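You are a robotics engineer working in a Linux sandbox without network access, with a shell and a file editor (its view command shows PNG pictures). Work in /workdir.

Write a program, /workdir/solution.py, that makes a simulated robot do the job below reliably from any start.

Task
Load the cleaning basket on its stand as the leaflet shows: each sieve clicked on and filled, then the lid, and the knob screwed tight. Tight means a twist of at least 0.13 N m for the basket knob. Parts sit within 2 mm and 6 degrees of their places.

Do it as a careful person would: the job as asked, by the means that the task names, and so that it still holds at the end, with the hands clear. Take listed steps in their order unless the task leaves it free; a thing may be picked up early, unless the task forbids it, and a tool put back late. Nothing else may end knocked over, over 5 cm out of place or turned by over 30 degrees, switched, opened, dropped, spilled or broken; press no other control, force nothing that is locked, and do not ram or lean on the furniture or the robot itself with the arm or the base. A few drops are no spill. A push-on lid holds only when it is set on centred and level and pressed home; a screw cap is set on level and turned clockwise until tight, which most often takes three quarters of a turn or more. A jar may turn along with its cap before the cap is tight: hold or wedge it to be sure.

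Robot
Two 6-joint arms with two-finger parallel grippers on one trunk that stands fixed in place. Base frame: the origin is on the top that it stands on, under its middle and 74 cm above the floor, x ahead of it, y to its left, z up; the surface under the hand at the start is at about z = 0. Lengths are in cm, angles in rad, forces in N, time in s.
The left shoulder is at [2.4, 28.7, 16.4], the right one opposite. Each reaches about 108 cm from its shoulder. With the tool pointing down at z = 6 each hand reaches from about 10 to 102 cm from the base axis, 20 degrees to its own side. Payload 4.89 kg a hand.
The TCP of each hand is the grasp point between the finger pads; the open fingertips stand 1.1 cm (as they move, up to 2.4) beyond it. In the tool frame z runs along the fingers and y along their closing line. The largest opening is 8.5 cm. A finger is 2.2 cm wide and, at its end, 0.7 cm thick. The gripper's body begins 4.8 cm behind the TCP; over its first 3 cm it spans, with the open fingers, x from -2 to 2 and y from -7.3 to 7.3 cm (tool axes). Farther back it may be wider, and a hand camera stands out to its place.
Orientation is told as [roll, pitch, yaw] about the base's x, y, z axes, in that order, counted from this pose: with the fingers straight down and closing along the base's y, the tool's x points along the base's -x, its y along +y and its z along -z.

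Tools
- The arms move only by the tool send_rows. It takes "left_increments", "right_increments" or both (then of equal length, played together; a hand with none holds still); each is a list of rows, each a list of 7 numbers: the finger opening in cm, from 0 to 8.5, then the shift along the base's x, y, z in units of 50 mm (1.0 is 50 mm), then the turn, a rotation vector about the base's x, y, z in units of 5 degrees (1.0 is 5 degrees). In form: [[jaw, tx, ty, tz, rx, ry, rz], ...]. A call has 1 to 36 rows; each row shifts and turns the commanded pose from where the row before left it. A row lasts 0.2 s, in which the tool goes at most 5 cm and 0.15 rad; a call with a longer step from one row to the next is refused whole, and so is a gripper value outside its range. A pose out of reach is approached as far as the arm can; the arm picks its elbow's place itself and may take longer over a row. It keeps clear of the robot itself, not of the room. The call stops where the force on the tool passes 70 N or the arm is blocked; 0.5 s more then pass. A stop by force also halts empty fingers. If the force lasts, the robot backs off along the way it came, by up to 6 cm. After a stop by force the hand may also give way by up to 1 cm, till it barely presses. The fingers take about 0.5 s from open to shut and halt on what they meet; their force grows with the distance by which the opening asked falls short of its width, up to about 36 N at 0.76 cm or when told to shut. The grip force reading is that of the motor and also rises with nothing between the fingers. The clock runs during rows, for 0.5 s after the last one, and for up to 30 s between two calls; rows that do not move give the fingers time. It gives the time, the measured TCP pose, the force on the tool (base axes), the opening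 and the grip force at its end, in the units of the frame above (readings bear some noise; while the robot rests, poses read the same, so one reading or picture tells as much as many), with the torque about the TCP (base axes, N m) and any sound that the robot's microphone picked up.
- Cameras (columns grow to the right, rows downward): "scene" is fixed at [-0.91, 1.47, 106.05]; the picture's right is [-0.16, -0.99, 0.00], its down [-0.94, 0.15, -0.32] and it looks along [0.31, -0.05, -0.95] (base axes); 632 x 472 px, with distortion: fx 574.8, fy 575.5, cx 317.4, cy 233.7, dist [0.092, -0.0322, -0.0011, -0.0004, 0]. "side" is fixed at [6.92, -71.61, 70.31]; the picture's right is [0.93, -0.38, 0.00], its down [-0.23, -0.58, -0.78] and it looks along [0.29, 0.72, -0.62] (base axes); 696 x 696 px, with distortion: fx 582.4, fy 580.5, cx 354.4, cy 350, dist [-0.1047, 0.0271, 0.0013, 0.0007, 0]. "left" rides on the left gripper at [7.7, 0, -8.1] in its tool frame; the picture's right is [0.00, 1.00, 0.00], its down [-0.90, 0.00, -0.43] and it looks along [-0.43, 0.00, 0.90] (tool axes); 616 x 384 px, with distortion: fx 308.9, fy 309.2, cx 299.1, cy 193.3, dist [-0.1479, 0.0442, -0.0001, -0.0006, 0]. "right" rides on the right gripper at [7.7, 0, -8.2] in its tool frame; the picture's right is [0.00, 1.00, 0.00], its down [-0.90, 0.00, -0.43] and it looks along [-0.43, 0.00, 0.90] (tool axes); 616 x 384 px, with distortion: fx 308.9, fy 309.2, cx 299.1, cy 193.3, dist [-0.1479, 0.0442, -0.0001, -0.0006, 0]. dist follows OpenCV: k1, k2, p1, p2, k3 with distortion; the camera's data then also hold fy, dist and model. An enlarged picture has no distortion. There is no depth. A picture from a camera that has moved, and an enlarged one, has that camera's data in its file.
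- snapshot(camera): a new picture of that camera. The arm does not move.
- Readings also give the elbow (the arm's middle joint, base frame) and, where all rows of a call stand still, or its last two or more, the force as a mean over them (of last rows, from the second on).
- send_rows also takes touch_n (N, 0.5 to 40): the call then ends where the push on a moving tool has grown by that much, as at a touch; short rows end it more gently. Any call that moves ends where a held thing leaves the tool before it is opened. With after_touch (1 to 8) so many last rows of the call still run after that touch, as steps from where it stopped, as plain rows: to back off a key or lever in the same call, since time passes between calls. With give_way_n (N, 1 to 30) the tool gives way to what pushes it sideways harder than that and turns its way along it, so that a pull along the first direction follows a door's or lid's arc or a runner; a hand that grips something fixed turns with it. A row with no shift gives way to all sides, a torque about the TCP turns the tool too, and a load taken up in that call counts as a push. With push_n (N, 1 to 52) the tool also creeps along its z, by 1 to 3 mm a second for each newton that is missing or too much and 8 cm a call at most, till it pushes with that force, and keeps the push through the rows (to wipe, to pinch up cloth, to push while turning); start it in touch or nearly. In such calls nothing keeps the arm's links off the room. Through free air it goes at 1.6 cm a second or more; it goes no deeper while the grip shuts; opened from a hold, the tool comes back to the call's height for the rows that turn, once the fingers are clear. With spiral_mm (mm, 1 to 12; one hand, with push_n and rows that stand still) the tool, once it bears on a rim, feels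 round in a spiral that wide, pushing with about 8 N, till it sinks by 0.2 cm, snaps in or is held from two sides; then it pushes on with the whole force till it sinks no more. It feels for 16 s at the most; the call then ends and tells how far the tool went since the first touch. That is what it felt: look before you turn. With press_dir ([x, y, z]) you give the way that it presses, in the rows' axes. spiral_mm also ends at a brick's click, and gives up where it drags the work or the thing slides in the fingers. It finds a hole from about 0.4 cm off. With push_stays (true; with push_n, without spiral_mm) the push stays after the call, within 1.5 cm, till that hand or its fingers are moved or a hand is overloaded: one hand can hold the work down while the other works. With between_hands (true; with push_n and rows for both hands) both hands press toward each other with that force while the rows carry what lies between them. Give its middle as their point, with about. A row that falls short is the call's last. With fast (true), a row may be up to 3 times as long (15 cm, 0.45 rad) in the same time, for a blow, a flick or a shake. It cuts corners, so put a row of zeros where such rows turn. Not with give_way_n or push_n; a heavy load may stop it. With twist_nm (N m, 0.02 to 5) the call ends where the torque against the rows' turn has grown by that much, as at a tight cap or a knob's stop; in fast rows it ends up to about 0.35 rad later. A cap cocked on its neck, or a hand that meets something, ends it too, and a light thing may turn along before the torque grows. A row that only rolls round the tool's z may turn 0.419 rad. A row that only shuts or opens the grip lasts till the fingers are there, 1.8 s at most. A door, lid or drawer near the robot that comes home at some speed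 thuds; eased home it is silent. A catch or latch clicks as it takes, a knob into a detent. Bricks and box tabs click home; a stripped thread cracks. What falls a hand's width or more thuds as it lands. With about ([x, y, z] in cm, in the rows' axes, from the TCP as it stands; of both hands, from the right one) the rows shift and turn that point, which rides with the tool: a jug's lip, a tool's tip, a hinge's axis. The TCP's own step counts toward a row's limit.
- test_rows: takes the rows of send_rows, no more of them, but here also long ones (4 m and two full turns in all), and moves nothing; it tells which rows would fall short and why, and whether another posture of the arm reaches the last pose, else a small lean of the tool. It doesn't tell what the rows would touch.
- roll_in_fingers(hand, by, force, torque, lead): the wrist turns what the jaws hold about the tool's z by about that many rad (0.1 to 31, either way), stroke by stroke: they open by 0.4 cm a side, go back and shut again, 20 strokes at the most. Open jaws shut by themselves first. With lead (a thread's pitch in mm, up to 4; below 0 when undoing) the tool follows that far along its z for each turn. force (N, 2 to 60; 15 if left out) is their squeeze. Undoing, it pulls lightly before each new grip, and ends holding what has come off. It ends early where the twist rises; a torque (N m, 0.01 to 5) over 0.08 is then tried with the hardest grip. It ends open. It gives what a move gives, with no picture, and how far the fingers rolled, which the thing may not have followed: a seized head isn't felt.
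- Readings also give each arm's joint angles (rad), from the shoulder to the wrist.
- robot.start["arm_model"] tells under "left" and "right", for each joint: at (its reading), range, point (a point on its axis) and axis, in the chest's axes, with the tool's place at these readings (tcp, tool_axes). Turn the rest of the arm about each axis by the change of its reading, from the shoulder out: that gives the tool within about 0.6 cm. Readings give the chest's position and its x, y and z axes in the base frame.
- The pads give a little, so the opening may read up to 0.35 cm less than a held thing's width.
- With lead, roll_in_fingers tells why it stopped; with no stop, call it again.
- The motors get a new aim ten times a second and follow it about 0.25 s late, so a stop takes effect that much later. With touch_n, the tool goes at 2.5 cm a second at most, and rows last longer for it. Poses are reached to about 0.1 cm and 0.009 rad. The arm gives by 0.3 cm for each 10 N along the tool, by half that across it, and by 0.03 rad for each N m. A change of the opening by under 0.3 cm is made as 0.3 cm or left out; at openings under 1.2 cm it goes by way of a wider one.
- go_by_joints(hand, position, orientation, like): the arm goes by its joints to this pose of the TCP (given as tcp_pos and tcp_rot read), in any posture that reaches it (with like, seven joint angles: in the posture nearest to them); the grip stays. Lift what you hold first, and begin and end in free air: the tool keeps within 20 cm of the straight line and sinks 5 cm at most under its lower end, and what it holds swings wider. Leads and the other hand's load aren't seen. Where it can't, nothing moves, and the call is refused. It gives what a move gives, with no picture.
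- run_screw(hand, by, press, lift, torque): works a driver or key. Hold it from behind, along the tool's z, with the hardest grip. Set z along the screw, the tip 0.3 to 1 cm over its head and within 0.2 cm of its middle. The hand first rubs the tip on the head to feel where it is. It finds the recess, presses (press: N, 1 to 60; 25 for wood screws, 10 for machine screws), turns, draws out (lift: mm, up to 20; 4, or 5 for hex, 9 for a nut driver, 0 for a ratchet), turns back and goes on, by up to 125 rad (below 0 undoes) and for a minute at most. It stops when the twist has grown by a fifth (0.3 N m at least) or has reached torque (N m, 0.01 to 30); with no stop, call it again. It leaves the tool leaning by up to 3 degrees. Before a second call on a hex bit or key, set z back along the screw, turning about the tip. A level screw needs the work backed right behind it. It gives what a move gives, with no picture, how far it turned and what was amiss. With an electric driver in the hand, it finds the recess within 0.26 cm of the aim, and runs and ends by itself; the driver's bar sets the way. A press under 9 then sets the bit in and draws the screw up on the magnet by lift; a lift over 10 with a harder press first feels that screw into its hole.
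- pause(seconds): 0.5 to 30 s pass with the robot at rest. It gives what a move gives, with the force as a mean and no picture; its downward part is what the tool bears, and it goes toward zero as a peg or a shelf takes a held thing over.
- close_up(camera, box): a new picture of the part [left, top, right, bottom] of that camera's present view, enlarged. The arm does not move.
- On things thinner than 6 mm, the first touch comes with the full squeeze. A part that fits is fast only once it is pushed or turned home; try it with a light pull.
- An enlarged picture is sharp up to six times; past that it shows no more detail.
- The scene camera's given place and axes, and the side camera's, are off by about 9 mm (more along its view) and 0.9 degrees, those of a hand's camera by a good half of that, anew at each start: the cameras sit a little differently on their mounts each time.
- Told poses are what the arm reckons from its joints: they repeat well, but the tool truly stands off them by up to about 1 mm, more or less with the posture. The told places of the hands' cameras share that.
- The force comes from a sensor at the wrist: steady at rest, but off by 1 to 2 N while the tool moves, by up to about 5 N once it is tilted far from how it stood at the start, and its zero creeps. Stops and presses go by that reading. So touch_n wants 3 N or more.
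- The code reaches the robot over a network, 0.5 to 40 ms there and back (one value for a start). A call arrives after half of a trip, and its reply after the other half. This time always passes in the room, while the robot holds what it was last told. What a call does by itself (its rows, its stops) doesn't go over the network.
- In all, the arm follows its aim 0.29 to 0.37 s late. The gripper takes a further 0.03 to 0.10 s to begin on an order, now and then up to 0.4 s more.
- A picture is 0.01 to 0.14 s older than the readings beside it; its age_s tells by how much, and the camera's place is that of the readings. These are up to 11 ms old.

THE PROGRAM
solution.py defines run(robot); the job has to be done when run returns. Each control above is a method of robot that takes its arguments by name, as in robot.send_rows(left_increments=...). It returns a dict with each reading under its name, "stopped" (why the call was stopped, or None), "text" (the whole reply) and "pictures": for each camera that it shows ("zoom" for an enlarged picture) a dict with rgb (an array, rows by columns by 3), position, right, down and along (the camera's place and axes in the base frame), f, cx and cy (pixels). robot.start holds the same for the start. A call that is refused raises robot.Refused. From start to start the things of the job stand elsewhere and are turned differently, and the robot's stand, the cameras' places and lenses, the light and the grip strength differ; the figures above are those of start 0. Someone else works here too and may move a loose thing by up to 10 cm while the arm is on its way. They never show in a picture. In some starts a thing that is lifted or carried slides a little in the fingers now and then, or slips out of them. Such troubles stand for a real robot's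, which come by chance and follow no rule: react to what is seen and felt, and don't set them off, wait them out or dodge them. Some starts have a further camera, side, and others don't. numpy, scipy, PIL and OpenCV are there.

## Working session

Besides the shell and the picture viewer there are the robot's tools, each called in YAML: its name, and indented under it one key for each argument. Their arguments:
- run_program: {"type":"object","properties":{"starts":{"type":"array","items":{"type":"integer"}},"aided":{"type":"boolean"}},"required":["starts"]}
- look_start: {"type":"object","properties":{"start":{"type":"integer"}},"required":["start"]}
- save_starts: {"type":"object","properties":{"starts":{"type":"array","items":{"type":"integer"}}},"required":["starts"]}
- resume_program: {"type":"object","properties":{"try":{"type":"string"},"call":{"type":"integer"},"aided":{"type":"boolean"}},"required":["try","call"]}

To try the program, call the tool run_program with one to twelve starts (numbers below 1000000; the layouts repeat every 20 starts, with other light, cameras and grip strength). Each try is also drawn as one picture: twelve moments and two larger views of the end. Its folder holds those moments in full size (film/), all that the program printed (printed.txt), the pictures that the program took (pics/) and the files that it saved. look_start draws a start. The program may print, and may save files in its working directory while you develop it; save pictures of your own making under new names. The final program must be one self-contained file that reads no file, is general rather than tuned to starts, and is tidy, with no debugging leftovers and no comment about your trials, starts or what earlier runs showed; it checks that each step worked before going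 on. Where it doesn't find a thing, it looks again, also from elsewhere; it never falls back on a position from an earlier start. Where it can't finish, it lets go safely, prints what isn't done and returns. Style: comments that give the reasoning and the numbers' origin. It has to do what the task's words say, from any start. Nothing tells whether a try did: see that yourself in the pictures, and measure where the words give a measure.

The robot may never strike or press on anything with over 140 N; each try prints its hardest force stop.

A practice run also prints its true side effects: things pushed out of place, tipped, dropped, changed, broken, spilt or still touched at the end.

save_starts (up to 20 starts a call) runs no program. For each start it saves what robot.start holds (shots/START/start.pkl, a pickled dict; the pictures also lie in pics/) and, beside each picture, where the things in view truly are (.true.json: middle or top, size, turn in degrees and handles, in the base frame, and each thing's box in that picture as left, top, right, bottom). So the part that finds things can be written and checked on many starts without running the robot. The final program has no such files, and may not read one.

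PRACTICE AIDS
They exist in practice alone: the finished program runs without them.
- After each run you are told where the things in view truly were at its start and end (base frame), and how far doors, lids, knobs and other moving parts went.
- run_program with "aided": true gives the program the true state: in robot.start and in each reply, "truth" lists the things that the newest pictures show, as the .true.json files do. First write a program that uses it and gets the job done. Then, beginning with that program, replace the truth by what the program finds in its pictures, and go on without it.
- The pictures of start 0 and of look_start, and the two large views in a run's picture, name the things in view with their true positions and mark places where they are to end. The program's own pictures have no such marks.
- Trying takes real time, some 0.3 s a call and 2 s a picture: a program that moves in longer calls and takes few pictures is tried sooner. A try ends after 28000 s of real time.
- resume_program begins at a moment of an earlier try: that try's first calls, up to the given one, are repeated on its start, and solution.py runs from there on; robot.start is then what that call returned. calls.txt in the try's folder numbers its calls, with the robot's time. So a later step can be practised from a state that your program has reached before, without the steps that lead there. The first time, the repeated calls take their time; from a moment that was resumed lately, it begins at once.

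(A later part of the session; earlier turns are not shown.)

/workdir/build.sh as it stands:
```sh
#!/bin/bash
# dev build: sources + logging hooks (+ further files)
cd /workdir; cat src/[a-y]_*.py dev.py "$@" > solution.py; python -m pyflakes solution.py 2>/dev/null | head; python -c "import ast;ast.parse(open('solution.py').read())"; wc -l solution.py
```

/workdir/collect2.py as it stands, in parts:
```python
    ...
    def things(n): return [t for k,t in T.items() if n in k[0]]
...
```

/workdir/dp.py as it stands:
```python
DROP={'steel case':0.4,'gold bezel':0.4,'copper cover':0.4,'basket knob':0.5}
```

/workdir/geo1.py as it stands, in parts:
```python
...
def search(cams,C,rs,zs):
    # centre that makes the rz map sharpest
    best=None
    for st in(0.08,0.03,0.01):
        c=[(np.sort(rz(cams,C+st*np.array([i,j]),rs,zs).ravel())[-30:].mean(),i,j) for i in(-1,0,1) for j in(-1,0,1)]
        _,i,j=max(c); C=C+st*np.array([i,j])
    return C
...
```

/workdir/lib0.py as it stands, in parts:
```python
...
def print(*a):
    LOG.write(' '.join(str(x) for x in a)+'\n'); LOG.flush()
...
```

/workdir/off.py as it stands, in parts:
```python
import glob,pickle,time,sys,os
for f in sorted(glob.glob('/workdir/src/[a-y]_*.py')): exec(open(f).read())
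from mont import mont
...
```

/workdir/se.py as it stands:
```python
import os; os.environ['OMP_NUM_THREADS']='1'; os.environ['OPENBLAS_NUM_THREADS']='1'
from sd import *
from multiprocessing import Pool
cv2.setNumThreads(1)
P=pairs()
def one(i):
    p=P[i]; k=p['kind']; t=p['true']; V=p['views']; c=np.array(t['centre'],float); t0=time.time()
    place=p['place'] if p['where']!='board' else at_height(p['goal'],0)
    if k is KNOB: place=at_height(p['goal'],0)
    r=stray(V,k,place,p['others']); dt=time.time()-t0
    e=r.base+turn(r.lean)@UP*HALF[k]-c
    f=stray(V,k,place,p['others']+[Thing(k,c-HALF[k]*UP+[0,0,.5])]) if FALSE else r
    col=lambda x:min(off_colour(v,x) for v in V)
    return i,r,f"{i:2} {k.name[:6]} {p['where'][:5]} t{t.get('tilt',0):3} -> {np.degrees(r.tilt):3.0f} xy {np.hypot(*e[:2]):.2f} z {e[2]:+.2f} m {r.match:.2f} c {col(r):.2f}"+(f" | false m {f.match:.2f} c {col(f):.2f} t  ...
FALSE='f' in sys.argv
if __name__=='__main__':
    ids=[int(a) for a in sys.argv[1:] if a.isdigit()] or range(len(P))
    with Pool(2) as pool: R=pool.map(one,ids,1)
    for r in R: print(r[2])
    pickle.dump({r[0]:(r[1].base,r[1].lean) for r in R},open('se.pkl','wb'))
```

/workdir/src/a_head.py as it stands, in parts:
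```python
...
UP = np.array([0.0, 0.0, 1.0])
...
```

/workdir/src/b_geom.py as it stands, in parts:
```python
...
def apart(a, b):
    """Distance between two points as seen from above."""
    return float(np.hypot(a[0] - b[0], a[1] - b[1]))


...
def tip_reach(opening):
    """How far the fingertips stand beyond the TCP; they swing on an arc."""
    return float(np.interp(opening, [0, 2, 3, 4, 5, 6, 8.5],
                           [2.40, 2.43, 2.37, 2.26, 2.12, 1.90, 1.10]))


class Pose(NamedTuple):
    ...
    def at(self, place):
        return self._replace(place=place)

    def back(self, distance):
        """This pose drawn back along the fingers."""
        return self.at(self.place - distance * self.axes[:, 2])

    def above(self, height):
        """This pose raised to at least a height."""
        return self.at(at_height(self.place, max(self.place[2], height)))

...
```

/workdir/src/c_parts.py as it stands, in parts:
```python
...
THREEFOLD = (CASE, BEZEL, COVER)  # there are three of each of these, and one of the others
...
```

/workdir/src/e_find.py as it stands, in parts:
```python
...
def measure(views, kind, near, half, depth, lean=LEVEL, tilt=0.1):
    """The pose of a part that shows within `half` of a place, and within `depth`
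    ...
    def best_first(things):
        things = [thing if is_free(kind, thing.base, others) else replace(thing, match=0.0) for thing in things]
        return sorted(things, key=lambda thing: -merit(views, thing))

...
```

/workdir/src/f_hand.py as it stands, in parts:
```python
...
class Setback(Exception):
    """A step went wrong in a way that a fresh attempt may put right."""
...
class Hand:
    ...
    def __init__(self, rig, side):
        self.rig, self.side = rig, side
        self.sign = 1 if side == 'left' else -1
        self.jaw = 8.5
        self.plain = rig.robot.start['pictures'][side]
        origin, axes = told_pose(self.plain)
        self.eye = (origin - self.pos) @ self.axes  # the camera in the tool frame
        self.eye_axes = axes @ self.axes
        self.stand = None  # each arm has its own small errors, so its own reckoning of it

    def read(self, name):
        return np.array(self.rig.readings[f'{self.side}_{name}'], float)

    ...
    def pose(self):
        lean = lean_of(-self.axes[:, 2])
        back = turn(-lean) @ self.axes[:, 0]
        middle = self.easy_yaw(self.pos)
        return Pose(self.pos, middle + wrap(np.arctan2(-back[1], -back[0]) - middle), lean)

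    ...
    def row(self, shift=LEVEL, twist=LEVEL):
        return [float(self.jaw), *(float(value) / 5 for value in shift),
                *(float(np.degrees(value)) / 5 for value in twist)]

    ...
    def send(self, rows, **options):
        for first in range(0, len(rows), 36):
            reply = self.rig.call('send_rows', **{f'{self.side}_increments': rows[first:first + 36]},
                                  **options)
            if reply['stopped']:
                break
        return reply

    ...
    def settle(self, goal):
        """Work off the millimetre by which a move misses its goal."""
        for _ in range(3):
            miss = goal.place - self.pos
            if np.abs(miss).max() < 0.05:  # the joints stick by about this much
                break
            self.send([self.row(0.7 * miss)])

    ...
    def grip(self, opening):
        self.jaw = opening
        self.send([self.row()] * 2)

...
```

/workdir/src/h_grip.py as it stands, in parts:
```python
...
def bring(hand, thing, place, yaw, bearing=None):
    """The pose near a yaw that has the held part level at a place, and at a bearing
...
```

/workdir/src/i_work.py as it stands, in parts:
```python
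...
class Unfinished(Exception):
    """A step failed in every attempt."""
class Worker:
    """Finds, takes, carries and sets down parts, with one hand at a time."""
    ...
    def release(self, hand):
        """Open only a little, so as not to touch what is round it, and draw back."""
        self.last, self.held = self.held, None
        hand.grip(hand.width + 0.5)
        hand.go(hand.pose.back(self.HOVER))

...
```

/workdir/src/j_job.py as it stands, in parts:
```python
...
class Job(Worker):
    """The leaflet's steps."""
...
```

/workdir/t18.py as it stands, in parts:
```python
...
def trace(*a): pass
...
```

```bash
cd /workdir && sed -n '150,226p' runs/025_start28/log.txt | grep -v recognise | cut -c1-165 | tail -62; echo; sed -n '226,240p' runs/025_start35/log.txt | cut -c1-165
```

```text
 199.8    . r 2  [20.66, -19.7, 2.54] [0.003, 0.25, 0.861] F [0.1, 1.6, -0.8] Tz 0.030 w 3.700 0.000 
 201.0    . r 3  [21.53, -18.59, 8.35] [0.003, 0.25, 0.861] F [0.5, 1.7, -1.0] Tz 0.020 w 3.700 0.200 
 201.0 plan right [-0.463  0.     3.92   0.25 ] [ 20.6 -19.6   0. ] [0. 0. 0.] gap 2.390 1.139
 205.7    . r 20  [20.67, -19.65, 8.25] [-0.002, 0.0, -0.46] F [0.3, 1.4, -0.3] Tz 0.020 w 4.880 0.000 
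 205.7    view 57 take
 205.7 seen steel case [ 20.717 -19.613  -0.076] [-0.006 -0.008  0.   ] 1.047 0.834
 208.9    . r 2  [20.72, -19.59, 6.26] [-0.002, -0.002, -0.525] F [-0.6, 1.5, -0.7] Tz 0.020 w 4.880 0.100 
 211.4    . r 9 {'touch_n': 5} [20.75, -19.54, 2.63] [-0.002, -0.002, -0.524] F [0.8, 0.3, -1.0] Tz 0.010 w 4.880 0.100 
 213.0    . r 5 {'touch_n': 5} [20.67, -19.62, 2.15] [0.005, 0.0, -0.523] F [-0.1, 0.9, -0.3] Tz 0.020 w 4.880 0.300 
 213.0    view 58 take
 213.0 last [0.024 0.022 0.019] [-0.006 -0.007  0.   ] 0.754 short 0.000
 215.2    . r 2  [20.68, -19.65, 2.3] [0.002, 0.004, -0.527] F [-0.5, 0.4, -1.0] Tz 0.010 w 3.930 36.200 ['stops so far: 1, the hardest at 70 N', 'stopped in row 1 (
 218.1    . r 11  [33.59, -9.93, 8.5] [0.007, -0.003, 0.026] F [0.1, 1.0, -0.5] Tz 0.010 w 3.930 36.000 ['stops so far: 1, the hardest at 70 N']
 218.1    view 59 in_fingers
 218.1 in_fingers steel case [-0.018  0.017  0.109] [-0.021 -0.007  0.   ] -0.079 0.601 3.930
 224.2    . r 7 {'touch_n': 5} [33.6, -9.94, 6.14] [-0.002, 0.002, 0.024] F [0.7, 1.2, -0.4] Tz 0.000 w 3.930 35.600 ['stops so far: 1, the hardest at 70 N']
 227.5    . r 14 {'touch_n': 6} [33.63, -9.88, 4.78] [-0.002, 0.002, 0.024] F [0.3, 0.9, 0.1] Tz 0.020 w 3.930 35.500 ['stops so far: 1, the hardest at 70 N', "stopp
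 227.5 lowered steel case [0.022 0.067 0.082] [0.3 0.9 0.1]
 228.7    . r 2  [33.63, -9.88, 4.78] [-0.002, 0.002, 0.024] F [0.1, 1.1, -0.7] Tz 0.020 w 4.390 0.000 ['stops so far: 1, the hardest at 70 N']
 229.9    . r 3  [33.65, -9.85, 10.86] [-0.002, 0.0, 0.024] F [0.0, 1.2, -0.8] Tz -0.010 w 4.390 0.100 ['stops so far: 1, the hardest at 70 N']
 231.2    . r 3  [35.92, -3.85, 11.37] [-0.004, 0.002, 0.024] F [-0.1, 0.9, -1.0] Tz 0.010 w 8.480 0.100 ['stops so far: 1, the hardest at 70 N']
 231.2    view 60 two_views
 232.6    . r 4  [36.26, -15.81, 11.43] [0.005, 0.0, 0.024] F [-0.1, 0.7, -0.6] Tz 0.010 w 8.480 0.200 ['stops so far: 1, the hardest at 70 N']
 232.6    view 61 two_views
 232.6 inspect steel case [-0.02  -0.002  0.105] [-0.015  0.01   0.   ] 0.621 0.036 -2.500
 232.6 plan right [1.312 0.25  3.2   0.25 ] [ 25.124 -32.914   1.382] [-0.009 -0.01   0.   ] gap 0.963 4.718
 240.2    . r 20  [25.44, -31.71, 9.74] [0.0, 0.248, 1.316] F [-0.8, 1.9, -0.6] Tz 0.050 w 4.190 0.200 ['stops so far: 1, the hardest at 70 N']
 240.2    view 62 take
 240.2 seen steel case [ 24.955 -32.735   1.587] [0.006 0.001 0.   ] 1.545 0.810
 244.0    . r 2  [25.19, -31.81, 7.88] [-0.002, 0.248, 1.299] F [-0.5, 1.8, -0.8] Tz 0.040 w 4.190 0.100 ['stops so far: 1, the hardest at 70 N']
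 246.4    . r 9 {'touch_n': 5} [25.01, -32.77, 4.52] [0.003, 0.257, 1.29] F [-0.6, 1.7, -0.8] Tz 0.050 w 4.190 0.000 ['stops so far: 1, the hardest at 70 N']
 248.2    . r 6 {'touch_n': 5} [24.88, -32.82, 3.97] [0.002, 0.248, 1.299] F [-0.6, 1.0, -0.4] Tz 0.050 w 4.190 0.000 ['stops so far: 1, the hardest at 70 N']
 249.0    . r 1  [24.89, -32.82, 3.97] [0.002, 0.248, 1.299] F [-0.6, 1.2, -0.3] Tz 0.040 w 4.190 0.100 ['stops so far: 1, the hardest at 70 N']
 249.8    . r 1  [24.9, -32.83, 4.07] [0.002, 0.248, 1.299] F [-0.9, 1.1, -1.2] Tz 0.050 w 4.190 0.000 ['stops so far: 1, the hardest at 70 N']
 249.8    view 63 take
 249.8 last [-0.004 -0.004 -0.043] [ 0.014 -0.003  0.   ] 0.797 short 0.000
 252.5    . r 2  [24.91, -32.81, 4.07] [0.002, 0.248, 1.299] F [-0.3, 0.5, -0.3] Tz 0.020 w 3.200 35.900 ['stops so far: 1, the hardest at 70 N']
 253.7    . r 3  [25.11, -32.07, 7.48] [0.002, 0.248, 1.299] F [-0.8, 0.8, -2.0] Tz 0.030 w 3.200 35.900 ['stops so far: 1, the hardest at 70 N']
 253.7    view 64 in_fingers
 253.7 in_fingers steel case [-0.067  0.029 -0.048] [ 0.012 -0.009  0.   ] -0.009 0.718 3.200
 253.7 spot [ 20.6 -19.6   0. ]
 258.6    . r 6  [20.61, -19.7, 7.5] [0.002, 0.248, 1.299] F [-1.3, 1.7, -0.8] Tz 0.060 w 3.140 35.600 ['stops so far: 1, the hardest at 70 N']
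 261.6    . r 12 {'touch_n': 5} [20.63, -19.71, 3.47] [0.002, 0.248, 1.299] F [-0.6, 1.3, -1.0] Tz 0.050 w 3.140 35.600 ['stops so far: 1, the hardest at 70 N']
 264.2    . r 10 {'touch_n': 6} [20.65, -19.65, 2.55] [0.0, 0.248, 1.299] F [-0.7, 1.0, 2.4] Tz 0.010 w 3.140 36.000 ['stops so far: 1, the hardest at 70 N']
 264.2 lowered steel case [0.04  0.05  0.014] [-0.7  1.   2.4]
 265.7    . r 2  [20.62, -19.75, 2.49] [0.0, 0.246, 1.299] F [-0.8, 1.9, 0.9] Tz 0.050 w 3.630 0.100 ['stops so far: 1, the hardest at 70 N']
 266.9    . r 3  [21.02, -18.34, 8.31] [0.0, 0.246, 1.299] F [-0.8, 0.3, -1.2] Tz 0.020 w 3.630 0.000 ['stops so far: 1, the hardest at 70 N']
 266.9 plan right [-0.035  0.     3.92   0.25 ] [ 20.6 -19.6   0. ] [0. 0. 0.] gap 3.398 1.010
 271.6    . r 20  [20.54, -19.58, 8.29] [0.002, 0.0, -0.039] F [-0.6, 0.8, -0.7] Tz 0.010 w 4.850 0.000 ['stops so far: 1, the hardest at 70 N']
 271.6    view 65 take
 271.6 seen steel case [ 20.769 -19.593  -0.112] [-0.006 -0.018  0.   ] 1.763 0.775
 275.0    . r 3  [20.8, -19.61, 6.12] [0.0, 0.002, 0.19] F [-0.1, 0.0, -1.0] Tz 0.020 w 4.850 0.100 ['stops so far: 1, the hardest at 70 N']
 277.4    . r 9 {'touch_n': 5} [20.83, -19.61, 2.74] [0.0, 0.0, 0.197] F [-0.1, 1.0, -0.8] Tz 0.020 w 4.850 0.000 ['stops so far: 1, the hardest at 70 N']
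 279.2    . r 6 {'touch_n': 5} [20.76, -19.56, 2.2] [0.0, 0.002, 0.188] F [-0.4, 0.7, -0.5] Tz 0.010 w 4.850 0.100 ['stops so far: 1, the hardest at 70 N']
 279.2    view 66 take
 279.2 last [-0.061 -0.004  0.082] [-0.001 -0.008  0.   ] 0.814 short 0.000
 281.3    . r 2  [20.8, -19.53, 2.22] [0.0, -0.002, 0.188] F [0.6, 1.6, 0.4] Tz 0.020 w 4.320 0.200 ['stops so far: 2, the hardest at 70 N', 'stopped in row 1 (right
 281.3 SETBACK putting in the steel cases the fingers closed to 4.3 cm on the steel case
 282.5    . r 2  [20.79, -19.53, 2.22] [0.0, -0.002, 0.188] F [0.3, 1.5, -1.1] Tz 0.010 w 4.920 0.000 ['stops so far: 2, the hardest at 70 N']
 284.1    . r 5  [20.68, -19.54, 16.99] [0.0, -0.002, 0.188] F [0.6, 0.8, -0.8] Tz 0.000 w 4.920 0.000 ['stops so far: 2, the hardest at 70 N']
 284.1 STEP putting in the steel cases 1
 287.0    . r 10  [36.01, -3.88, 11.47] [0.0, 0.003, 0.026] F [0.4, 0.6, -0.5] Tz 0.020 w 8.510 0.100 ['stops so far: 2, the hardest at 70 N']

 273.9    . r 2  [15.88, -16.46, 2.6] [0.004, 0.255, 1.304] F [-0.3, 0.1, 0.2] Tz 0.020 w 3.670 0.000 
 275.2    . r 3  [16.25, -15.02, 8.45] [0.004, 0.253, 1.304] F [0.1, 0.4, -0.3] Tz -0.010 w 3.670 0.000 
 275.2 plan right [-0.009  0.     3.92   0.25 ] [ 15.8 -16.4   0. ] [0. 0. 0.] gap 1.524 1.003
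 280.4    . r 22  [15.76, -16.4, 8.2] [-0.002, -0.004, -0.011] F [0.4, 0.4, 0.4] Tz 0.010 w 4.880 0.000 
 280.4    view 72 take
 280.4 seen steel case [ 15.906 -16.373  -0.087] [-0.005 -0.012  0.   ] 1.501 0.761
 283.9    . r 2  [15.96, -16.41, 6.18] [0.0, 0.004, -0.066] F [0.0, 0.2, -0.4] Tz 0.020 w 4.880 0.200 
 286.4    . r 9 {'touch_n': 5} [15.89, -16.35, 2.68] [0.0, 0.005, -0.073] F [-0.1, 0.1, -0.6] Tz 0.010 w 4.880 0.000 
 288.2    . r 6 {'touch_n': 5} [15.89, -16.36, 2.17] [0.005, 0.0, -0.075] F [-0.1, 0.7, -0.1] Tz 0.030 w 4.880 0.000 
 288.2    view 73 take
 288.2 last [0.033 0.004 0.026] [-0.001 -0.005  0.   ] 0.835 short 0.000
 290.8    . r 2  [15.89, -16.35, 2.32] [0.002, -0.003, -0.07] F [0.5, 0.3, -0.5] Tz 0.010 w 3.940 31.800 ['stops so far: 1, the hardest at 70 N', 'stopped in row 2 (
 293.9    . r 12  [33.63, -9.91, 8.5] [0.004, 0.0, 0.003] F [0.0, -0.7, -0.3] Tz 0.000 w 3.940 32.000 ['stops so far: 1, the hardest at 70 N']
 293.9    view 74 in_fingers
 293.9 in_fingers steel case [0.056 0.099 0.059] [ 0.019 -0.006  0.   ] -0.052 0.589 3.940
```

```bash
cd /workdir && awk '$1>=184 && $1<=275' runs/025_start25/log.txt | grep -v recognise | cut -c1-230 | head -60
```

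```text
 184.5    . l 12 {'touch_n': 6} [30.5, 0.06, 6.35] [0.002, 0.002, 0.077] F [-0.4, -0.5, 0.9] Tz 0.000 w 1.680 32.800 ["stopped in row 12 (left hand): the force on the tool changed by as much as was asked; the commanded pose now li
 184.5 lowered red sieve [ 0.023 -0.022  0.138] [-0.4 -0.5  0.9]
 185.7    . l 2  [30.5, 0.06, 6.35] [0.002, 0.002, 0.077] F [0.0, -0.1, 0.5] Tz 0.000 w 2.160 0.000 
 187.0    . l 3  [30.52, 0.03, 12.36] [0.002, 0.002, 0.077] F [0.0, -0.4, -0.2] Tz -0.010 w 2.160 0.100 
 188.2    . l 3  [32.98, 6.06, 11.17] [-0.001, 0.004, -0.004] F [0.0, -0.3, 0.2] Tz 0.000 w 8.490 0.000 
 188.2    view 57 two_views
 189.7    . l 4  [32.96, -5.98, 11.15] [-0.002, -0.004, 0.005] F [0.3, -0.3, 0.2] Tz 0.000 w 8.490 0.100 
 189.7    view 58 two_views
 189.7 inspect red sieve [ 0.032 -0.032  0.101] [ 0.001 -0.002  0.   ] 0.802 0.053 -0.688
 192.2    . l 3  [30.54, 0.11, 9.33] [0.0, 0.002, 0.005] F [0.0, -0.9, 0.3] Tz -0.010 w 2.550 0.000 
 193.5    . l 2  [30.54, 0.11, 9.32] [0.0, 0.002, 0.005] F [-0.2, -1.0, 0.5] Tz -0.010 w 1.290 0.000 
 194.5    . l 2  [30.43, 0.08, 7.39] [0.0, 0.002, 0.005] F [0.1, 0.1, 0.5] Tz 0.010 w 1.290 0.000 
 195.4    . l 1  [30.54, 0.07, 7.39] [0.0, 0.002, 0.005] F [-0.5, -0.2, 0.7] Tz 0.010 w 1.290 0.100 
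 197.6    . l 9 {'touch_n': 4} [30.48, 0.07, 6.97] [0.0, 0.002, 0.005] F [0.0, -0.2, 1.3] Tz 0.010 w 1.290 0.100 ["stopped in row 9 (left hand): the force on the tool changed by as much as was asked; the commanded pose now lies on
 200.2    . l 10 {'push_n': 35} [30.53, 0.02, 6.83] [0.002, -0.002, 0.005] F [-6.0, 6.9, 35.1] Tz 0.010 w 0.990 6.900 ['heard: snap']
 201.9    . l 2  [30.43, 0.14, 9.74] [-0.004, 0.002, 0.005] F [0.0, -0.4, 0.2] Tz -0.010 w 2.600 0.100 ['heard: pop']
 203.0    . l 2  [30.52, 0.03, 11.14] [-0.004, 0.002, 0.005] F [-0.6, -0.4, 0.0] Tz -0.010 w 2.600 0.100 
 204.2    . l 3  [33.01, 6.06, 11.11] [0.003, 0.002, 0.006] F [-0.3, -0.1, 0.5] Tz 0.010 w 8.510 0.100 
 204.2    view 59 two_views
 205.7    . l 4  [32.89, -5.88, 11.2] [0.005, -0.007, -0.003] F [-0.2, -0.4, 0.3] Tz 0.000 w 8.510 0.100 
 205.7    view 60 two_views
 205.7 inspect red sieve [0.  0.  0.2] [0. 0. 0.] 0.000 0.990 25.812
 205.7 SETBACK clicking on the red sieve it is not on its seat
 207.7    . l 2  [32.91, -5.88, 11.22] [0.004, -0.007, -0.003] F [-0.2, -0.3, 0.3] Tz -0.010 w 8.510 0.000 
 208.9    . l 3  [32.89, -5.96, 16.99] [0.004, -0.007, -0.003] F [-0.2, -0.3, -0.3] Tz -0.010 w 8.510 0.000 
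 208.9 STEP clicking on the red sieve 1
 210.3    . l 4  [32.98, 6.1, 11.21] [-0.005, 0.002, -0.004] F [-0.4, -0.6, 0.2] Tz 0.000 w 8.510 0.000 
 210.3    view 61 two_views
 211.9    . l 4  [33.0, -5.91, 11.2] [0.004, 0.004, 0.005] F [-0.6, 0.0, 0.0] Tz 0.000 w 8.510 0.000 
 211.9    view 62 two_views
 211.9 inspect red sieve [0.  0.  0.2] [0. 0. 0.] 0.000 1.012 35.812
 216.2    . l 13  [19.97, 20.01, 36.05] [-0.003, -0.004, -0.003] F [-0.2, -0.6, 0.0] Tz -0.030 w 8.510 0.100 
 216.2    view 63 survey
 216.2    view 64 survey
 216.2    view 65 survey
 216.2    view 66 survey
 216.2    view 67 survey
 216.2 survey left [('yellow sieve', [36.0, 37.8, 0.1]), ('blue sieve', [44.1, 17.0, 0.0]), ('gauze lid', [42.9, 1.0, 0.1]), ('steel case', [24.2, -24.2, 1.5]), ('basket knob', [19.0, 7.6, 0.0])] 1
 230.0    . l 8  [28.58, 6.19, 17.01] [0.004, 0.0, 0.699] F [-0.9, -0.1, -0.2] Tz -0.010 w 8.510 0.100 
 230.0    view 68 two_views
 231.5    . l 4  [36.31, -2.92, 17.0] [0.004, 0.0, 0.699] F [-0.2, 0.0, 0.2] Tz 0.000 w 8.510 0.000 
 231.5    view 69 two_views
 231.5 stray red sieve [28.276  1.787  2.04 ] [-0.236 -0.365  0.   ] 0.562 0.544
 231.5 plan left [-0.6   0.    1.68  0.25] [28.276  1.787  2.04 ] [-0.236 -0.365  0.   ] gap 1.945 1.273
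 240.1    . l 15  [24.76, 4.07, 11.14] [0.009, -0.435, -0.6] F [-1.0, -2.0, 0.1] Tz 0.130 w 2.600 0.100 
 240.1    view 70 take
 240.1 seen red sieve [28.268  1.907  2.07 ] [-0.221 -0.354  0.   ] 0.035 0.633
 242.0    . l 2  [25.51, 3.65, 9.41] [0.017, -0.417, -0.604] F [-1.1, -2.1, 0.3] Tz 0.120 w 2.600 0.100 
 244.4    . l 9 {'touch_n': 5} [26.69, 2.86, 6.18] [0.018, -0.417, -0.605] F [-1.2, -2.2, 0.2] Tz 0.150 w 2.600 0.000 
 246.2    . l 6 {'touch_n': 5} [26.91, 2.75, 5.76] [0.018, -0.417, -0.605] F [-1.0, -1.9, -0.1] Tz 0.110 w 2.600 0.000 
 246.2    view 71 take
 246.2 last [-0.035 -0.015 -0.03 ] [-0.212 -0.338  0.   ] 0.657 short 0.000
 248.1    . l 2  [26.91, 2.76, 5.76] [0.018, -0.417, -0.605] F [-1.1, -1.6, 0.1] Tz 0.100 w 1.680 32.400 
 250.0    . l 6  [30.48, 0.09, 10.09] [0.0, 0.005, -0.623] F [-0.4, 0.0, -0.6] Tz 0.000 w 1.680 33.200 
 250.0    view 72 in_fingers
 250.0 in_fingers red sieve [-0.044  0.047  0.038] [ 0. -0.  0.] 0.005 0.545 1.680
 253.3    . l 8 {'touch_n': 5} [30.65, -0.01, 7.29] [-0.007, -0.002, -0.632] F [0.2, -0.3, -0.6] Tz 0.010 w 1.680 32.700 
 254.2    . l 1  [30.53, 0.0, 7.28] [-0.007, -0.002, -0.632] F [-0.1, -0.6, -0.6] Tz 0.020 w 1.680 33.200 
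 257.0    . l 12 {'touch_n': 6} [30.52, 0.03, 6.39] [0.004, 0.0, -0.623] F [0.0, 0.4, 0.3] Tz 0.030 w 1.680 32.300 ["stopped in row 12 (left hand): the force on the tool changed by as much as was asked; the commanded pose now lies
 257.0 lowered red sieve [-0.003 -0.013  0.229] [0.  0.4 0.3]
```

```bash
cd /workdir && cat runs/02[345]_*/log.txt | grep "push_n': [345][0-9]" | sed -E 's/.*push_n.: ([0-9]+)\} \[[^,]*, [^,]*, ([^]]*)\].*F (\[[^]]*\]).* w ([0-9.]+) ([0-9.]+) (.*)/\1 z\2 w\4 g\5 \6/' | cut -c1-50 | awk '{print $3,$4}' | sort | uniq -c | sort -k2 | tr '\n' ';'; echo; python - <<'E'
import glob,re
for f in sorted(glob.glob('/workdir/runs/02[1-5]_*/log.txt')):
    L=[l for l in open(f) if ' view ' not in l]
    for i,l in enumerate(L):
        m=re.match(r' *([\d.]+) seen (steel case|gold bezel|copper cover) \[ *(\S+) +(\S+) +([-\d.]+)',l)
        if m and float(m[5])<0.4:
            j=next((j for j in range(i,min(i+12,len(L))) if ' last ' in L[j]),None)
            if j is None or ' . ' not in L[j+1]: continue
            g=lambda s:re.search(r'\[[^,]*, [^,]*, ([^]]*)\] \[([^,]*), ([^,]*),.* w ([\d.]+)',s).groups()
            a,b=g(L[j-1]),g(L[j+1])
            if abs(float(a[1]))+abs(float(a[2]))>0.1 or m[2]=='steel case' and '022' in f: continue
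            print(f[14:25],m[2][:5],'base',m[5],'z',a[0],'->',b[0],'w',b[3],'short',L[j].split()[-1],'STOP' if 'passed its limit' in L[j+1] else '')
E
```

```text
      1 w0.900 g2.600;      1 w0.940 g5.300;      1 w0.950 g5.900;      1 w0.950 g6.600;      1 w0.970 g7.100;      1 w0.990 g4.800;      1 w0.990 g6.000;      1 w0.990 g6.100;      1 w0.990 g6.400;      1 w0.990 g6.900;      1 w0.990 g7.200;      1 w0.990 g8.300;      1 w0.990 g9.300;      1 w1.000 g9.900;      1 w1.020 g7.100;      1 w1.030 g4.100;      1 w1.040 g5.200;      1 w1.040 g5.600;      1 w1.050 g6.700;      1 w1.050 g8.400;      1 w1.060 g5.200;      1 w1.080 g0.900;      1 w1.080 g4.500;      1 w1.080 g4.600;      1 w1.080 g4.900;      1 w1.080 g7.900;      1 w1.090 g1.700;      1 w1.090 g4.200;      1 w1.090 g4.300;      1 w1.090 g5.500;      1 w1.090 g6.300;      1 w1.090 g6.400;      1 w1.090 g7.400;      1 w1.100 g2.100;      1 w1.100 g7.100;      1 w1.110 g7.700;      1 w1.110 g9.800;      1 w1.120 g5.500;      1 w1.120 g5.600;      1 w1.150 g3.900;      1 w1.180 g7.600;      1 w1.200 g1.800;      1 w1.280 g1.500;      1 w1.280 g2.400;      2 w1.290 g1.600;      1 w1.310 g3.900;      1 w1.320 g2.500;      1 w1.320 g2.600;      1 w1.320 g2.700;      1 w1.320 g3.200;      1 w1.320 g3.400;      1 w1.320 g4.000;      1 w1.330 g1.700;      1 w1.350 g2.700;      1 w1.350 g2.900;      1 w1.350 g4.500;
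021_start0/ steel base -0.107 z 2.14 -> 2.27 w 3.930 short 0.000 
021_start0/ gold  base -0.088 z 2.23 -> 2.34 w 3.410 short 0.000 
021_start0/ gold  base -0.039 z 2.23 -> 2.32 w 3.410 short 0.000 
021_start11 steel base -0.05 z 2.22 -> 2.29 w 3.900 short 0.000 
021_start14 steel base -0.089 z 2.17 -> 2.25 w 3.920 short 0.000 
021_start14 steel base -0.048 z 2.21 -> 2.3 w 3.920 short 0.000 
021_start14 gold  base -0.027 z 2.21 -> 2.29 w 3.440 short 0.000 
021_start14 coppe base -0.054 z 2.25 -> 2.35 w 3.040 short 0.000 
021_start17 steel base -0.069 z 2.2 -> 2.22 w 3.940 short 0.000 
021_start17 steel base -0.09 z 2.17 -> 2.26 w 3.980 short 0.000 
021_start17 gold  base -0.064 z 2.26 -> 2.34 w 3.430 short 0.000 
021_start6/ steel base -0.053 z 2.22 -> 2.23 w 3.930 short 0.000 
021_start6/ gold  base -0.024 z 2.27 -> 2.29 w 3.450 short 0.000 
021_start6/ coppe base 0.015 z 2.3 -> 2.31 w 3.030 short 0.000 
021_start9/ steel base -0.064 z 2.18 -> 2.27 w 3.920 short 0.000 
021_start9/ steel base -0.062 z 2.18 -> 2.31 w 3.920 short 0.000 
023_start11 steel base -0.086 z 2.15 -> 2.27 w 3.900 short 0.000 
023_start11 gold  base -0.001 z 2.22 -> 2.32 w 3.460 short 0.000 
023_start11 coppe base 0.033 z 2.36 -> 2.38 w 3.040 short 0.041 
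023_start3/ steel base -0.054 z 2.19 -> 2.25 w 3.970 short 0.000 
023_start3/ steel base -0.056 z 2.25 -> 2.26 w 3.920 short 0.000 
023_start8/ steel base -0.097 z 2.13 -> 2.25 w 3.920 short 0.000 
023_start8/ steel base -0.044 z 2.23 -> 2.28 w 3.920 short 0.000 
023_start8/ steel base -0.086 z 2.19 -> 2.28 w 3.920 short 0.000 
023_start8/ gold  base -0.059 z 2.23 -> 2.33 w 3.480 short 0.000 
024_start1/ steel base -0.032 z 2.25 -> 2.26 w 3.900 short 0.000 
024_start1/ steel base -0.162 z 2.19 -> 2.23 w 3.900 short 0.000 
024_start1/ steel base -0.122 z 2.23 -> 2.26 w 3.900 short 0.000 
024_start1/ steel base -0.048 z 2.26 -> 2.25 w 3.970 short 0.000 
024_start1/ steel base -0.074 z 2.17 -> 2.28 w 3.900 short 0.000 
024_start1/ gold  base -0.099 z 2.25 -> 2.29 w 3.460 short 0.000 
024_start13 steel base -0.14 z 2.21 -> 2.27 w 3.920 short 0.000 
024_start13 steel base 0.008 z 2.27 -> 2.31 w 3.920 short 0.000 
024_start13 steel base -0.11 z 2.19 -> 2.28 w 3.920 short 0.000 
024_start13 steel base -0.067 z 2.2 -> 2.28 w 3.920 short 0.000 
024_start13 coppe base -0.038 z 2.27 -> 2.35 w 3.070 short 0.000 
024_start15 steel base -0.113 z 2.16 -> 2.26 w 3.910 short 0.000 
024_start15 steel base -0.104 z 2.14 -> 2.26 w 3.950 short 0.000 
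024_start15 steel base -0.108 z 2.14 -> 2.27 w 3.910 short 0.000 
024_start15 steel base -0.05 z 2.19 -> 2.29 w 3.910 short 0.000 
024_start15 gold  base -0.057 z 2.26 -> 2.31 w 3.500 short 0.000 
024_start15 gold  base -0.034 z 2.24 -> 2.32 w 3.500 short 0.000 
024_start15 gold  base -0.035 z 2.22 -> 2.3 w 3.500 short 0.000 
024_start15 gold  base -0.035 z 2.23 -> 2.3 w 3.500 short 0.000 
024_start15 coppe base -0.019 z 2.31 -> 2.35 w 3.080 short 0.000 
024_start15 coppe base -0.034 z 2.27 -> 2.36 w 3.040 short 0.000 
025_start21 steel base -0.074 z 2.21 -> 2.28 w 3.940 short 0.000 
025_start28 steel base -0.076 z 2.15 -> 2.3 w 3.930 short 0.000 STOP
025_start28 steel base -0.112 z 2.2 -> 2.22 w 4.320 short 0.000 STOP
025_start28 steel base -0.074 z 2.24 -> 2.28 w 3.930 short 0.000 
025_start28 steel base -0.084 z 2.2 -> 2.26 w 3.930 short 0.000 
025_start28 gold  base -0.103 z 2.2 -> 2.35 w 3.460 short 0.000 
025_start30 steel base -0.13 z 2.18 -> 2.28 w 3.910 short 0.000 
025_start30 steel base -0.068 z 2.17 -> 2.28 w 3.910 short 0.000 
025_start30 gold  base -0.092 z 2.4 -> 2.4 w 3.470 short 0.050 
025_start32 steel base -0.061 z 2.23 -> 2.28 w 3.930 short 0.000 
025_start33 steel base -0.113 z 2.15 -> 2.27 w 3.930 short 0.000 
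025_start35 steel base -0.087 z 2.17 -> 2.32 w 3.940 short 0.000 STOP
025_start35 steel base -0.153 z 2.16 -> 2.29 w 3.940 short 0.000 
025_start35 steel base -0.082 z 2.16 -> 2.29 w 3.940 short 0.000 
025_start35 gold  base 0.013 z 2.25 -> 2.35 w 3.470 short 0.000 
025_start35 gold  base -0.08 z 2.24 -> 2.37 w 3.470 short 0.000 
025_start35 coppe base -0.015 z 2.29 -> 2.41 w 3.080 short 0.000 
025_start36 steel base -0.067 z 2.24 -> 2.26 w 3.910 short 0.000 
025_start36 steel base -0.078 z 2.16 -> 2.24 w 3.910 short 0.000 
025_start38 steel base -0.079 z 2.21 -> 2.25 w 3.920 short 0.000 
025_start39 steel base -0.011 z 2.2 -> 2.28 w 3.920 short 0.000 
025_start39 gold  base -0.074 z 2.21 -> 2.35 w 3.480 short 0.000 
```

```bash
cd /workdir && grep -v 'view\|recognise' runs/024_start15/log.txt | grep -B12 'closed to 0.0' | cut -c1-170; grep -v 'view\|recognise' runs/024_start15/log.txt | grep -B24 'would not go' | grep -v '  \. ' | cut -c1-170
```

```text
1775.5 stray copper cover [ 30.101 -32.762   0.251] [-0.392  0.274  0.   ] 0.264 0.233
1775.5    truth [([33.5, -9.9, 7.4], 0), ([27.9, -10.0, 7.7], 0), ([20.6, -0.3, 0.2], 0)]
1797.5    . r 16  [36.0, -33.99, 28.03] [-0.002, -0.005, -0.005] F [-0.3, 0.6, -0.4] Tz -0.020 w 8.510 0.000 
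1797.5 plan left [1.4  0.   3.05 0.25] [20.63  -0.285  0.239] [ 0.14  -0.039  0.   ] gap 1.366 1.314
1801.8    . l 18  [20.29, -1.37, 8.34] [-0.014, -0.145, 1.4] F [-1.1, -0.9, -1.0] Tz 0.020 w 3.990 0.100 
1801.8 seen copper cover [20.633 -0.234 -0.095] [ 0.137 -0.038  0.   ] 0.000 0.630
1804.4    . l 2  [20.36, -1.14, 6.4] [-0.014, -0.145, 1.4] F [-0.9, -1.6, -0.8] Tz 0.030 w 3.990 0.000 
1806.8    . l 9 {'touch_n': 5} [20.54, -0.56, 2.96] [-0.012, -0.138, 1.4] F [-0.7, -0.8, -0.9] Tz 0.030 w 3.990 0.100 
1808.7    . l 6 {'touch_n': 5} [20.53, -0.45, 2.48] [-0.012, -0.138, 1.4] F [-1.3, -1.6, -1.3] Tz 0.020 w 3.990 0.000 
1809.6    . l 1  [20.53, -0.54, 2.4] [-0.012, -0.138, 1.4] F [-1.6, -1.1, -0.3] Tz 0.010 w 3.990 0.000 
1809.6 last [ 0.011  0.086 -0.101] [ 0.132 -0.035  0.   ] 0.507 short 0.000
1811.8    . l 2  [20.57, -0.62, 2.95] [-0.018, -0.134, 1.405] F [-4.5, -0.6, 13.1] Tz -0.050 w 0.000 28.100 
1811.8 SETBACK putting in a copper cover the fingers closed to 0.0 cm on the copper cover
1260.2 stray copper cover [ 27.466 -50.826   2.284] [ 0.205 -0.386  0.   ] 0.194 0.144
1260.2    truth [([33.5, -9.9, 7.4], 0), ([27.9, -10.0, 7.7], 0), ([30.3, -32.3, 1.8], 0)]
1260.2 plan right [0.   0.   3.05 0.25] [ 30.258 -32.342   1.598] [-0.004 -0.004  0.   ] gap 1.850 1.000
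1276.2 seen copper cover [ 30.317 -32.3     1.592] [-0.003  0.002  0.   ] 0.000 0.843
1282.7 last [0.027 0.005 0.043] [-0.005  0.006  0.   ] 0.875 short 0.000
1289.1 in_fingers copper cover [ 0.036 -0.033 -0.119] [-0.01  -0.001  0.   ] 1.011 0.759 3.080
1294.3 lowered copper cover [0.076 0.007 0.881] [-0.7  0.3  1. ]
1295.5 in_fingers copper cover [-0.1   -0.024  0.   ] [-0.01  -0.003  0.   ] 0.000 0.742 3.080
1300.1 lowered copper cover [0.04  0.006 0.89 ] [-0.7  0.6  0.7]
1301.3 in_fingers copper cover [-0.011 -0.003  0.001] [-0.005  0.     0.   ] 0.000 0.733 3.080
1305.8 lowered copper cover [0.009 0.027 0.901] [-0.6  0.6  0.9]
1307.1 SETBACK putting in a copper cover the copper cover would not go onto its seat
```

```bash
cd /workdir && cat > ed.py <<'E'
def sub(p,a,b):
    p='/workdir/src/'+p+'.py'; s=open(p).read(); assert s.count(a)==1,(p,a,s.count(a)); open(p,'w').write(s.replace(a,b))
E
python - <<'E'
from ed import sub
sub('c_parts',"(1.45, 0.82, 0.0, 0.05), 3.92, 0.0,","(1.45, 0.82, 0.0, 0.05), 3.92, 0.12,")
sub('h_grip',"return pose.at(place).above(-0.08 - lowest)  # a corner may just touch the table","return pose.at(place).above(0.04 - lowest)  # tips that shut on the table would jam")
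sub('i_work',"""        hand.settle(pose.back(short + 0.05) if short else pose)
""","""        # The tips swing down as they shut, so they rise off whatever they have touched.
        hand.settle(pose.back(short + tip_reach(grip.width) - tip_reach(grip.opening) if short else 0))
""")
sub('f_hand',"""        return reply


def told_pose""","""        return reply

    @property
    def clicked(self):
        \"\"\"Whether a sieve was heard to snap on, and not to pop off since.\"\"\"
        return self.heard.rfind('snap') > self.heard.rfind('pop')


def told_pose""")
sub('j_job',"""        if 'snap' not in self.rig.heard:
            shoulder""","""        if not self.rig.clicked:
            shoulder""")
sub('j_job',"""            # Push fits take up to 30 N.
            hand.send([hand.row()] * 10, push_n=min(35 + 3 * self.attempt, 50))
            hand.jaw = 2.6
""","""            push = min(35 + 3 * self.attempt, 50)  # push fits take up to 30 N
            hand.send([hand.row()] * 10, push_n=push)
            # That bends the fingers in round the pin, so before they rise they are
            # relieved (the arm gives 0.03 cm a newton) and opened.
            hand.send([hand.row(0.03 * push * UP), hand.row()])
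            hand.grip(2.6)
""")
sub('j_job',"""        if 'snap' not in self.rig.heard:
            raise""","""        if not self.rig.clicked:
            raise""")
sub('e_find',"""    # Two views of a flat part tell little of its lean, so lying level is tried as well.
    return best_first([measure(views, kind, things[0].base, 0.2, 0.1, things[0].lean),
                       measure(views, kind, things[0].base, 1.1, 1.0, tilt=0.05)])[0]
""","""    # The views tell little of a flat part's lean, so in doubt it counts as level.
    tilted = measure(views, kind, things[0].base, 0.2, 0.1, things[0].lean)
    return best_first([replace(tilted, match=tilted.match - 0.04),
                       measure(views, kind, tilted.base, 1.1, 1.0, tilt=0.05)])[0]
""")
E
cat runs/02[1-5]_*/log.txt | grep -o "heard: [a-z ,]*" | sort | uniq -c; time python se.py | awk '{printf "%s | ", $0} NR%2==0{print ""}'
```

```text
      1 heard: pop
     72 heard: snap
      1 heard: snap, snap
      9 heard: thud
 0 copper blue  t 13 ->  15 xy 0.05 z -0.12 m 0.52 c 0.09 11s |  1 copper board t180 ->  27 xy 0.36 z -0.68 m 0.53 c 0.06 11s | 
 2 gold b board t  0 ->   0 xy 0.05 z -0.03 m 0.71 c 0.04 12s |  3 steel  red s t 25 ->  24 xy 0.07 z -0.00 m 0.48 c 0.11 14s | 
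 4 steel  red s t 57 ->   1 xy 6.23 z -1.16 m 0.23 c 0.10 14s |  5 steel  board t  7 ->   7 xy 0.02 z +0.09 m 0.64 c 0.08 14s | 
 6 basket gauze t  0 ->   0 xy 0.03 z -0.04 m 0.79 c 0.10 13s |  7 copper blue  t 12 ->  12 xy 0.06 z +0.06 m 0.57 c 0.00 12s | 
 8 copper blue  t 10 ->  10 xy 0.06 z +0.09 m 0.67 c 0.02 12s |  9 copper board t 28 ->  28 xy 0.10 z -0.04 m 0.71 c 0.01 12s | 
10 gold b board t 35 ->  35 xy 0.09 z -0.09 m 0.64 c 0.02 13s | 11 steel  red s t 40 ->  40 xy 0.07 z +0.00 m 0.52 c 0.02 14s | 
12 steel  red s t 16 ->  14 xy 0.06 z -0.01 m 0.48 c 0.03 12s | 13 steel  board t 16 ->  16 xy 0.06 z +0.08 m 0.62 c 0.02 11s | 
14 basket gauze t 33 ->  33 xy 0.04 z +0.12 m 0.59 c 0.03 10s | 15 copper blue  t  0 ->   0 xy 0.16 z -0.01 m 0.53 c 0.03 11s | 
16 copper blue  t 10 ->  12 xy 0.18 z +0.01 m 0.65 c 0.03 12s | 17 copper board t  0 ->   0 xy 0.06 z +0.08 m 0.67 c 0.02 12s | 
18 gold b board t 17 ->  18 xy 0.08 z +0.04 m 0.72 c 0.05 12s | 19 steel  red s t159 ->  21 xy 0.13 z +0.00 m 0.53 c 0.06 14s | 
20 steel  red s t 17 ->  16 xy 0.10 z +0.05 m 0.55 c 0.03 13s | 21 steel  board t 12 ->  11 xy 0.12 z +0.15 m 0.57 c 0.05 15s | 
22 basket gauze t  0 ->   0 xy 0.14 z +0.03 m 0.72 c 0.06 11s | 23 copper blue  t 11 ->  12 xy 0.02 z +0.11 m 0.57 c 0.04 11s | 
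24 copper blue  t  0 ->   0 xy 0.03 z +0.11 m 0.58 c 0.07 12s | 25 copper board t 30 ->  29 xy 0.06 z -0.07 m 0.73 c 0.05 13s | 
26 gold b board t 14 ->  15 xy 0.03 z -0.06 m 0.67 c 0.02 12s | 27 steel  board t 27 ->  26 xy 0.04 z +0.02 m 0.61 c 0.03 13s | 
28 basket gauze t  0 ->   0 xy 0.01 z +0.00 m 0.78 c 0.61 9s | 29 copper blue  t 14 ->  14 xy 0.10 z -0.02 m 0.60 c 0.01 11s | 
30 copper blue  t165 ->  24 xy 4.26 z +1.72 m 0.24 c 0.02 10s | 31 copper board t  0 ->   0 xy 0.14 z +0.01 m 0.59 c 0.02 12s | 
32 gold b board t  0 ->   1 xy 0.10 z +0.08 m 0.77 c 0.01 11s | 33 steel  red s t 29 ->  33 xy 0.18 z -0.15 m 0.47 c 0.02 14s | 
34 steel  red s t  3 ->   1 xy 0.08 z -0.03 m 0.63 c 0.05 13s | 35 steel  board t 22 ->  22 xy 0.11 z +0.01 m 0.64 c 0.02 14s | 
36 basket gauze t  0 ->   0 xy 0.07 z +0.06 m 0.80 c 0.02 10s | 37 copper blue  t 13 ->  17 xy 0.05 z -0.07 m 0.47 c 0.00 12s | 
38 copper blue  t  0 ->   0 xy 0.17 z -0.17 m 0.54 c 0.04 12s | 39 copper board t180 ->  40 xy 0.23 z -0.97 m 0.51 c 0.03 11s | 
40 gold b yello t 18 ->  19 xy 0.03 z -0.04 m 0.57 c 0.06 11s | 41 gold b yello t 18 ->  19 xy 0.05 z +0.04 m 0.59 c 0.06 11s | 
42 gold b board t 14 ->  11 xy 0.08 z -0.02 m 0.64 c 0.07 10s | 43 steel  red s t180 ->   1 xy 0.04 z -0.02 m 0.66 c 0.04 12s | 
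44 steel  red s t 22 ->  23 xy 0.03 z +0.06 m 0.47 c 0.06 12s | 45 steel  board t  8 ->   7 xy 0.03 z +0.04 m 0.68 c 0.06 14s | 
46 basket gauze t  0 ->   0 xy 0.04 z -0.02 m 0.76 c 0.06 13s | 
real	4m46.075s
user	9m16.676s
sys	0m3.151s
```

```bash
cd /workdir && cat > dev_drop.py <<'E'

# ---- development only: drop parts on purpose
_rng=[None]
_shift=Worker.shift
def _s(self,hand,places,yaw=None,bearing=None):
    if _rng[0] is None: _rng[0]=np.random.default_rng(int(self.rig.robot.start['pictures']['scene']['rgb'].sum())%100000)
    name=self.held.kind.name
    if yaw is None or apart(places[-1],self.bench.stand)>5 or DROP.get(name,0)<=0 or apart(self.held.base,self.bench.stand)<3: return _shift(self,hand,places,yaw,bearing)
    DROP[name]-=1
    poses=[hand.pose.at(hand.pos+place-self.held.base) for place in places]
    poses[-1],moved=bring(hand,self.held,places[-1],yaw,bearing)
    rows=hand.rows(poses,3.0)+[hand.row()]*2; i=int(_rng[0].integers(2,len(rows)-2))
    for r in rows[i:]: r[0]=min(hand.width+2.0,8.5)
    before=hand.pos; hand.send(rows[:i+2]); hand.grip(0)
    self.held=replace(self.held,base=self.held.base+hand.pos-before)
    trace('DROPPED',name,i,len(rows),self.held.base)
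    raise Setback('dropped on purpose')
Worker.shift=_s
def _truth(self,kind):
    trace('   truth',[(t['centre'],t.get('tilt',0)) for t in self.rig.readings.get('truth') or [] if 'centre' in t and (kind.name.split()[0] if 'sieve' in kind.name else kind.name.split()[-1]) in t['name']])
_rum=Worker.rummage
def _r(self,kind,place):
    trace.note=(kind.name,place.tolist(),[(t.kind.name,t.base.tolist()) for t in self.bench.loose+self.bench.basket],[(d.kind.name,d.base.tolist()) for d in self.bench.discs])
    trace('RUMMAGE',kind.name,place)
    try: _rum(self,kind,place)
    finally: trace.note=''
    _truth(self,kind)
Worker.rummage=_r
_find=Worker.find
def _f(self,kind):
    try: thing=_find(self,kind); trace('found',kind.name,thing.base,thing.lean,thing.match); _truth(self,kind); return thing
    except Setback: raise Unfinished('lost '+kind.name)
Worker.find=_f
Worker.ATTEMPTS=8
if SKIP:
    _load=Job.load
    Job.load=lambda self,kind,*seats: None if kind in THREEFOLD else _load(self,kind,*seats)
    def _stop(self,hand): hand.grip(3.5); self.release(hand); raise Unfinished('enough')
    Job.screw=_stop
E
echo "DROP={'red sieve':2,'yellow sieve':2,'blue sieve':2,'gauze lid':2,'basket knob':2}; SKIP=True" > dp.py; ./build.sh dp.py dev_drop.py
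```

```text
1553 solution.py
```

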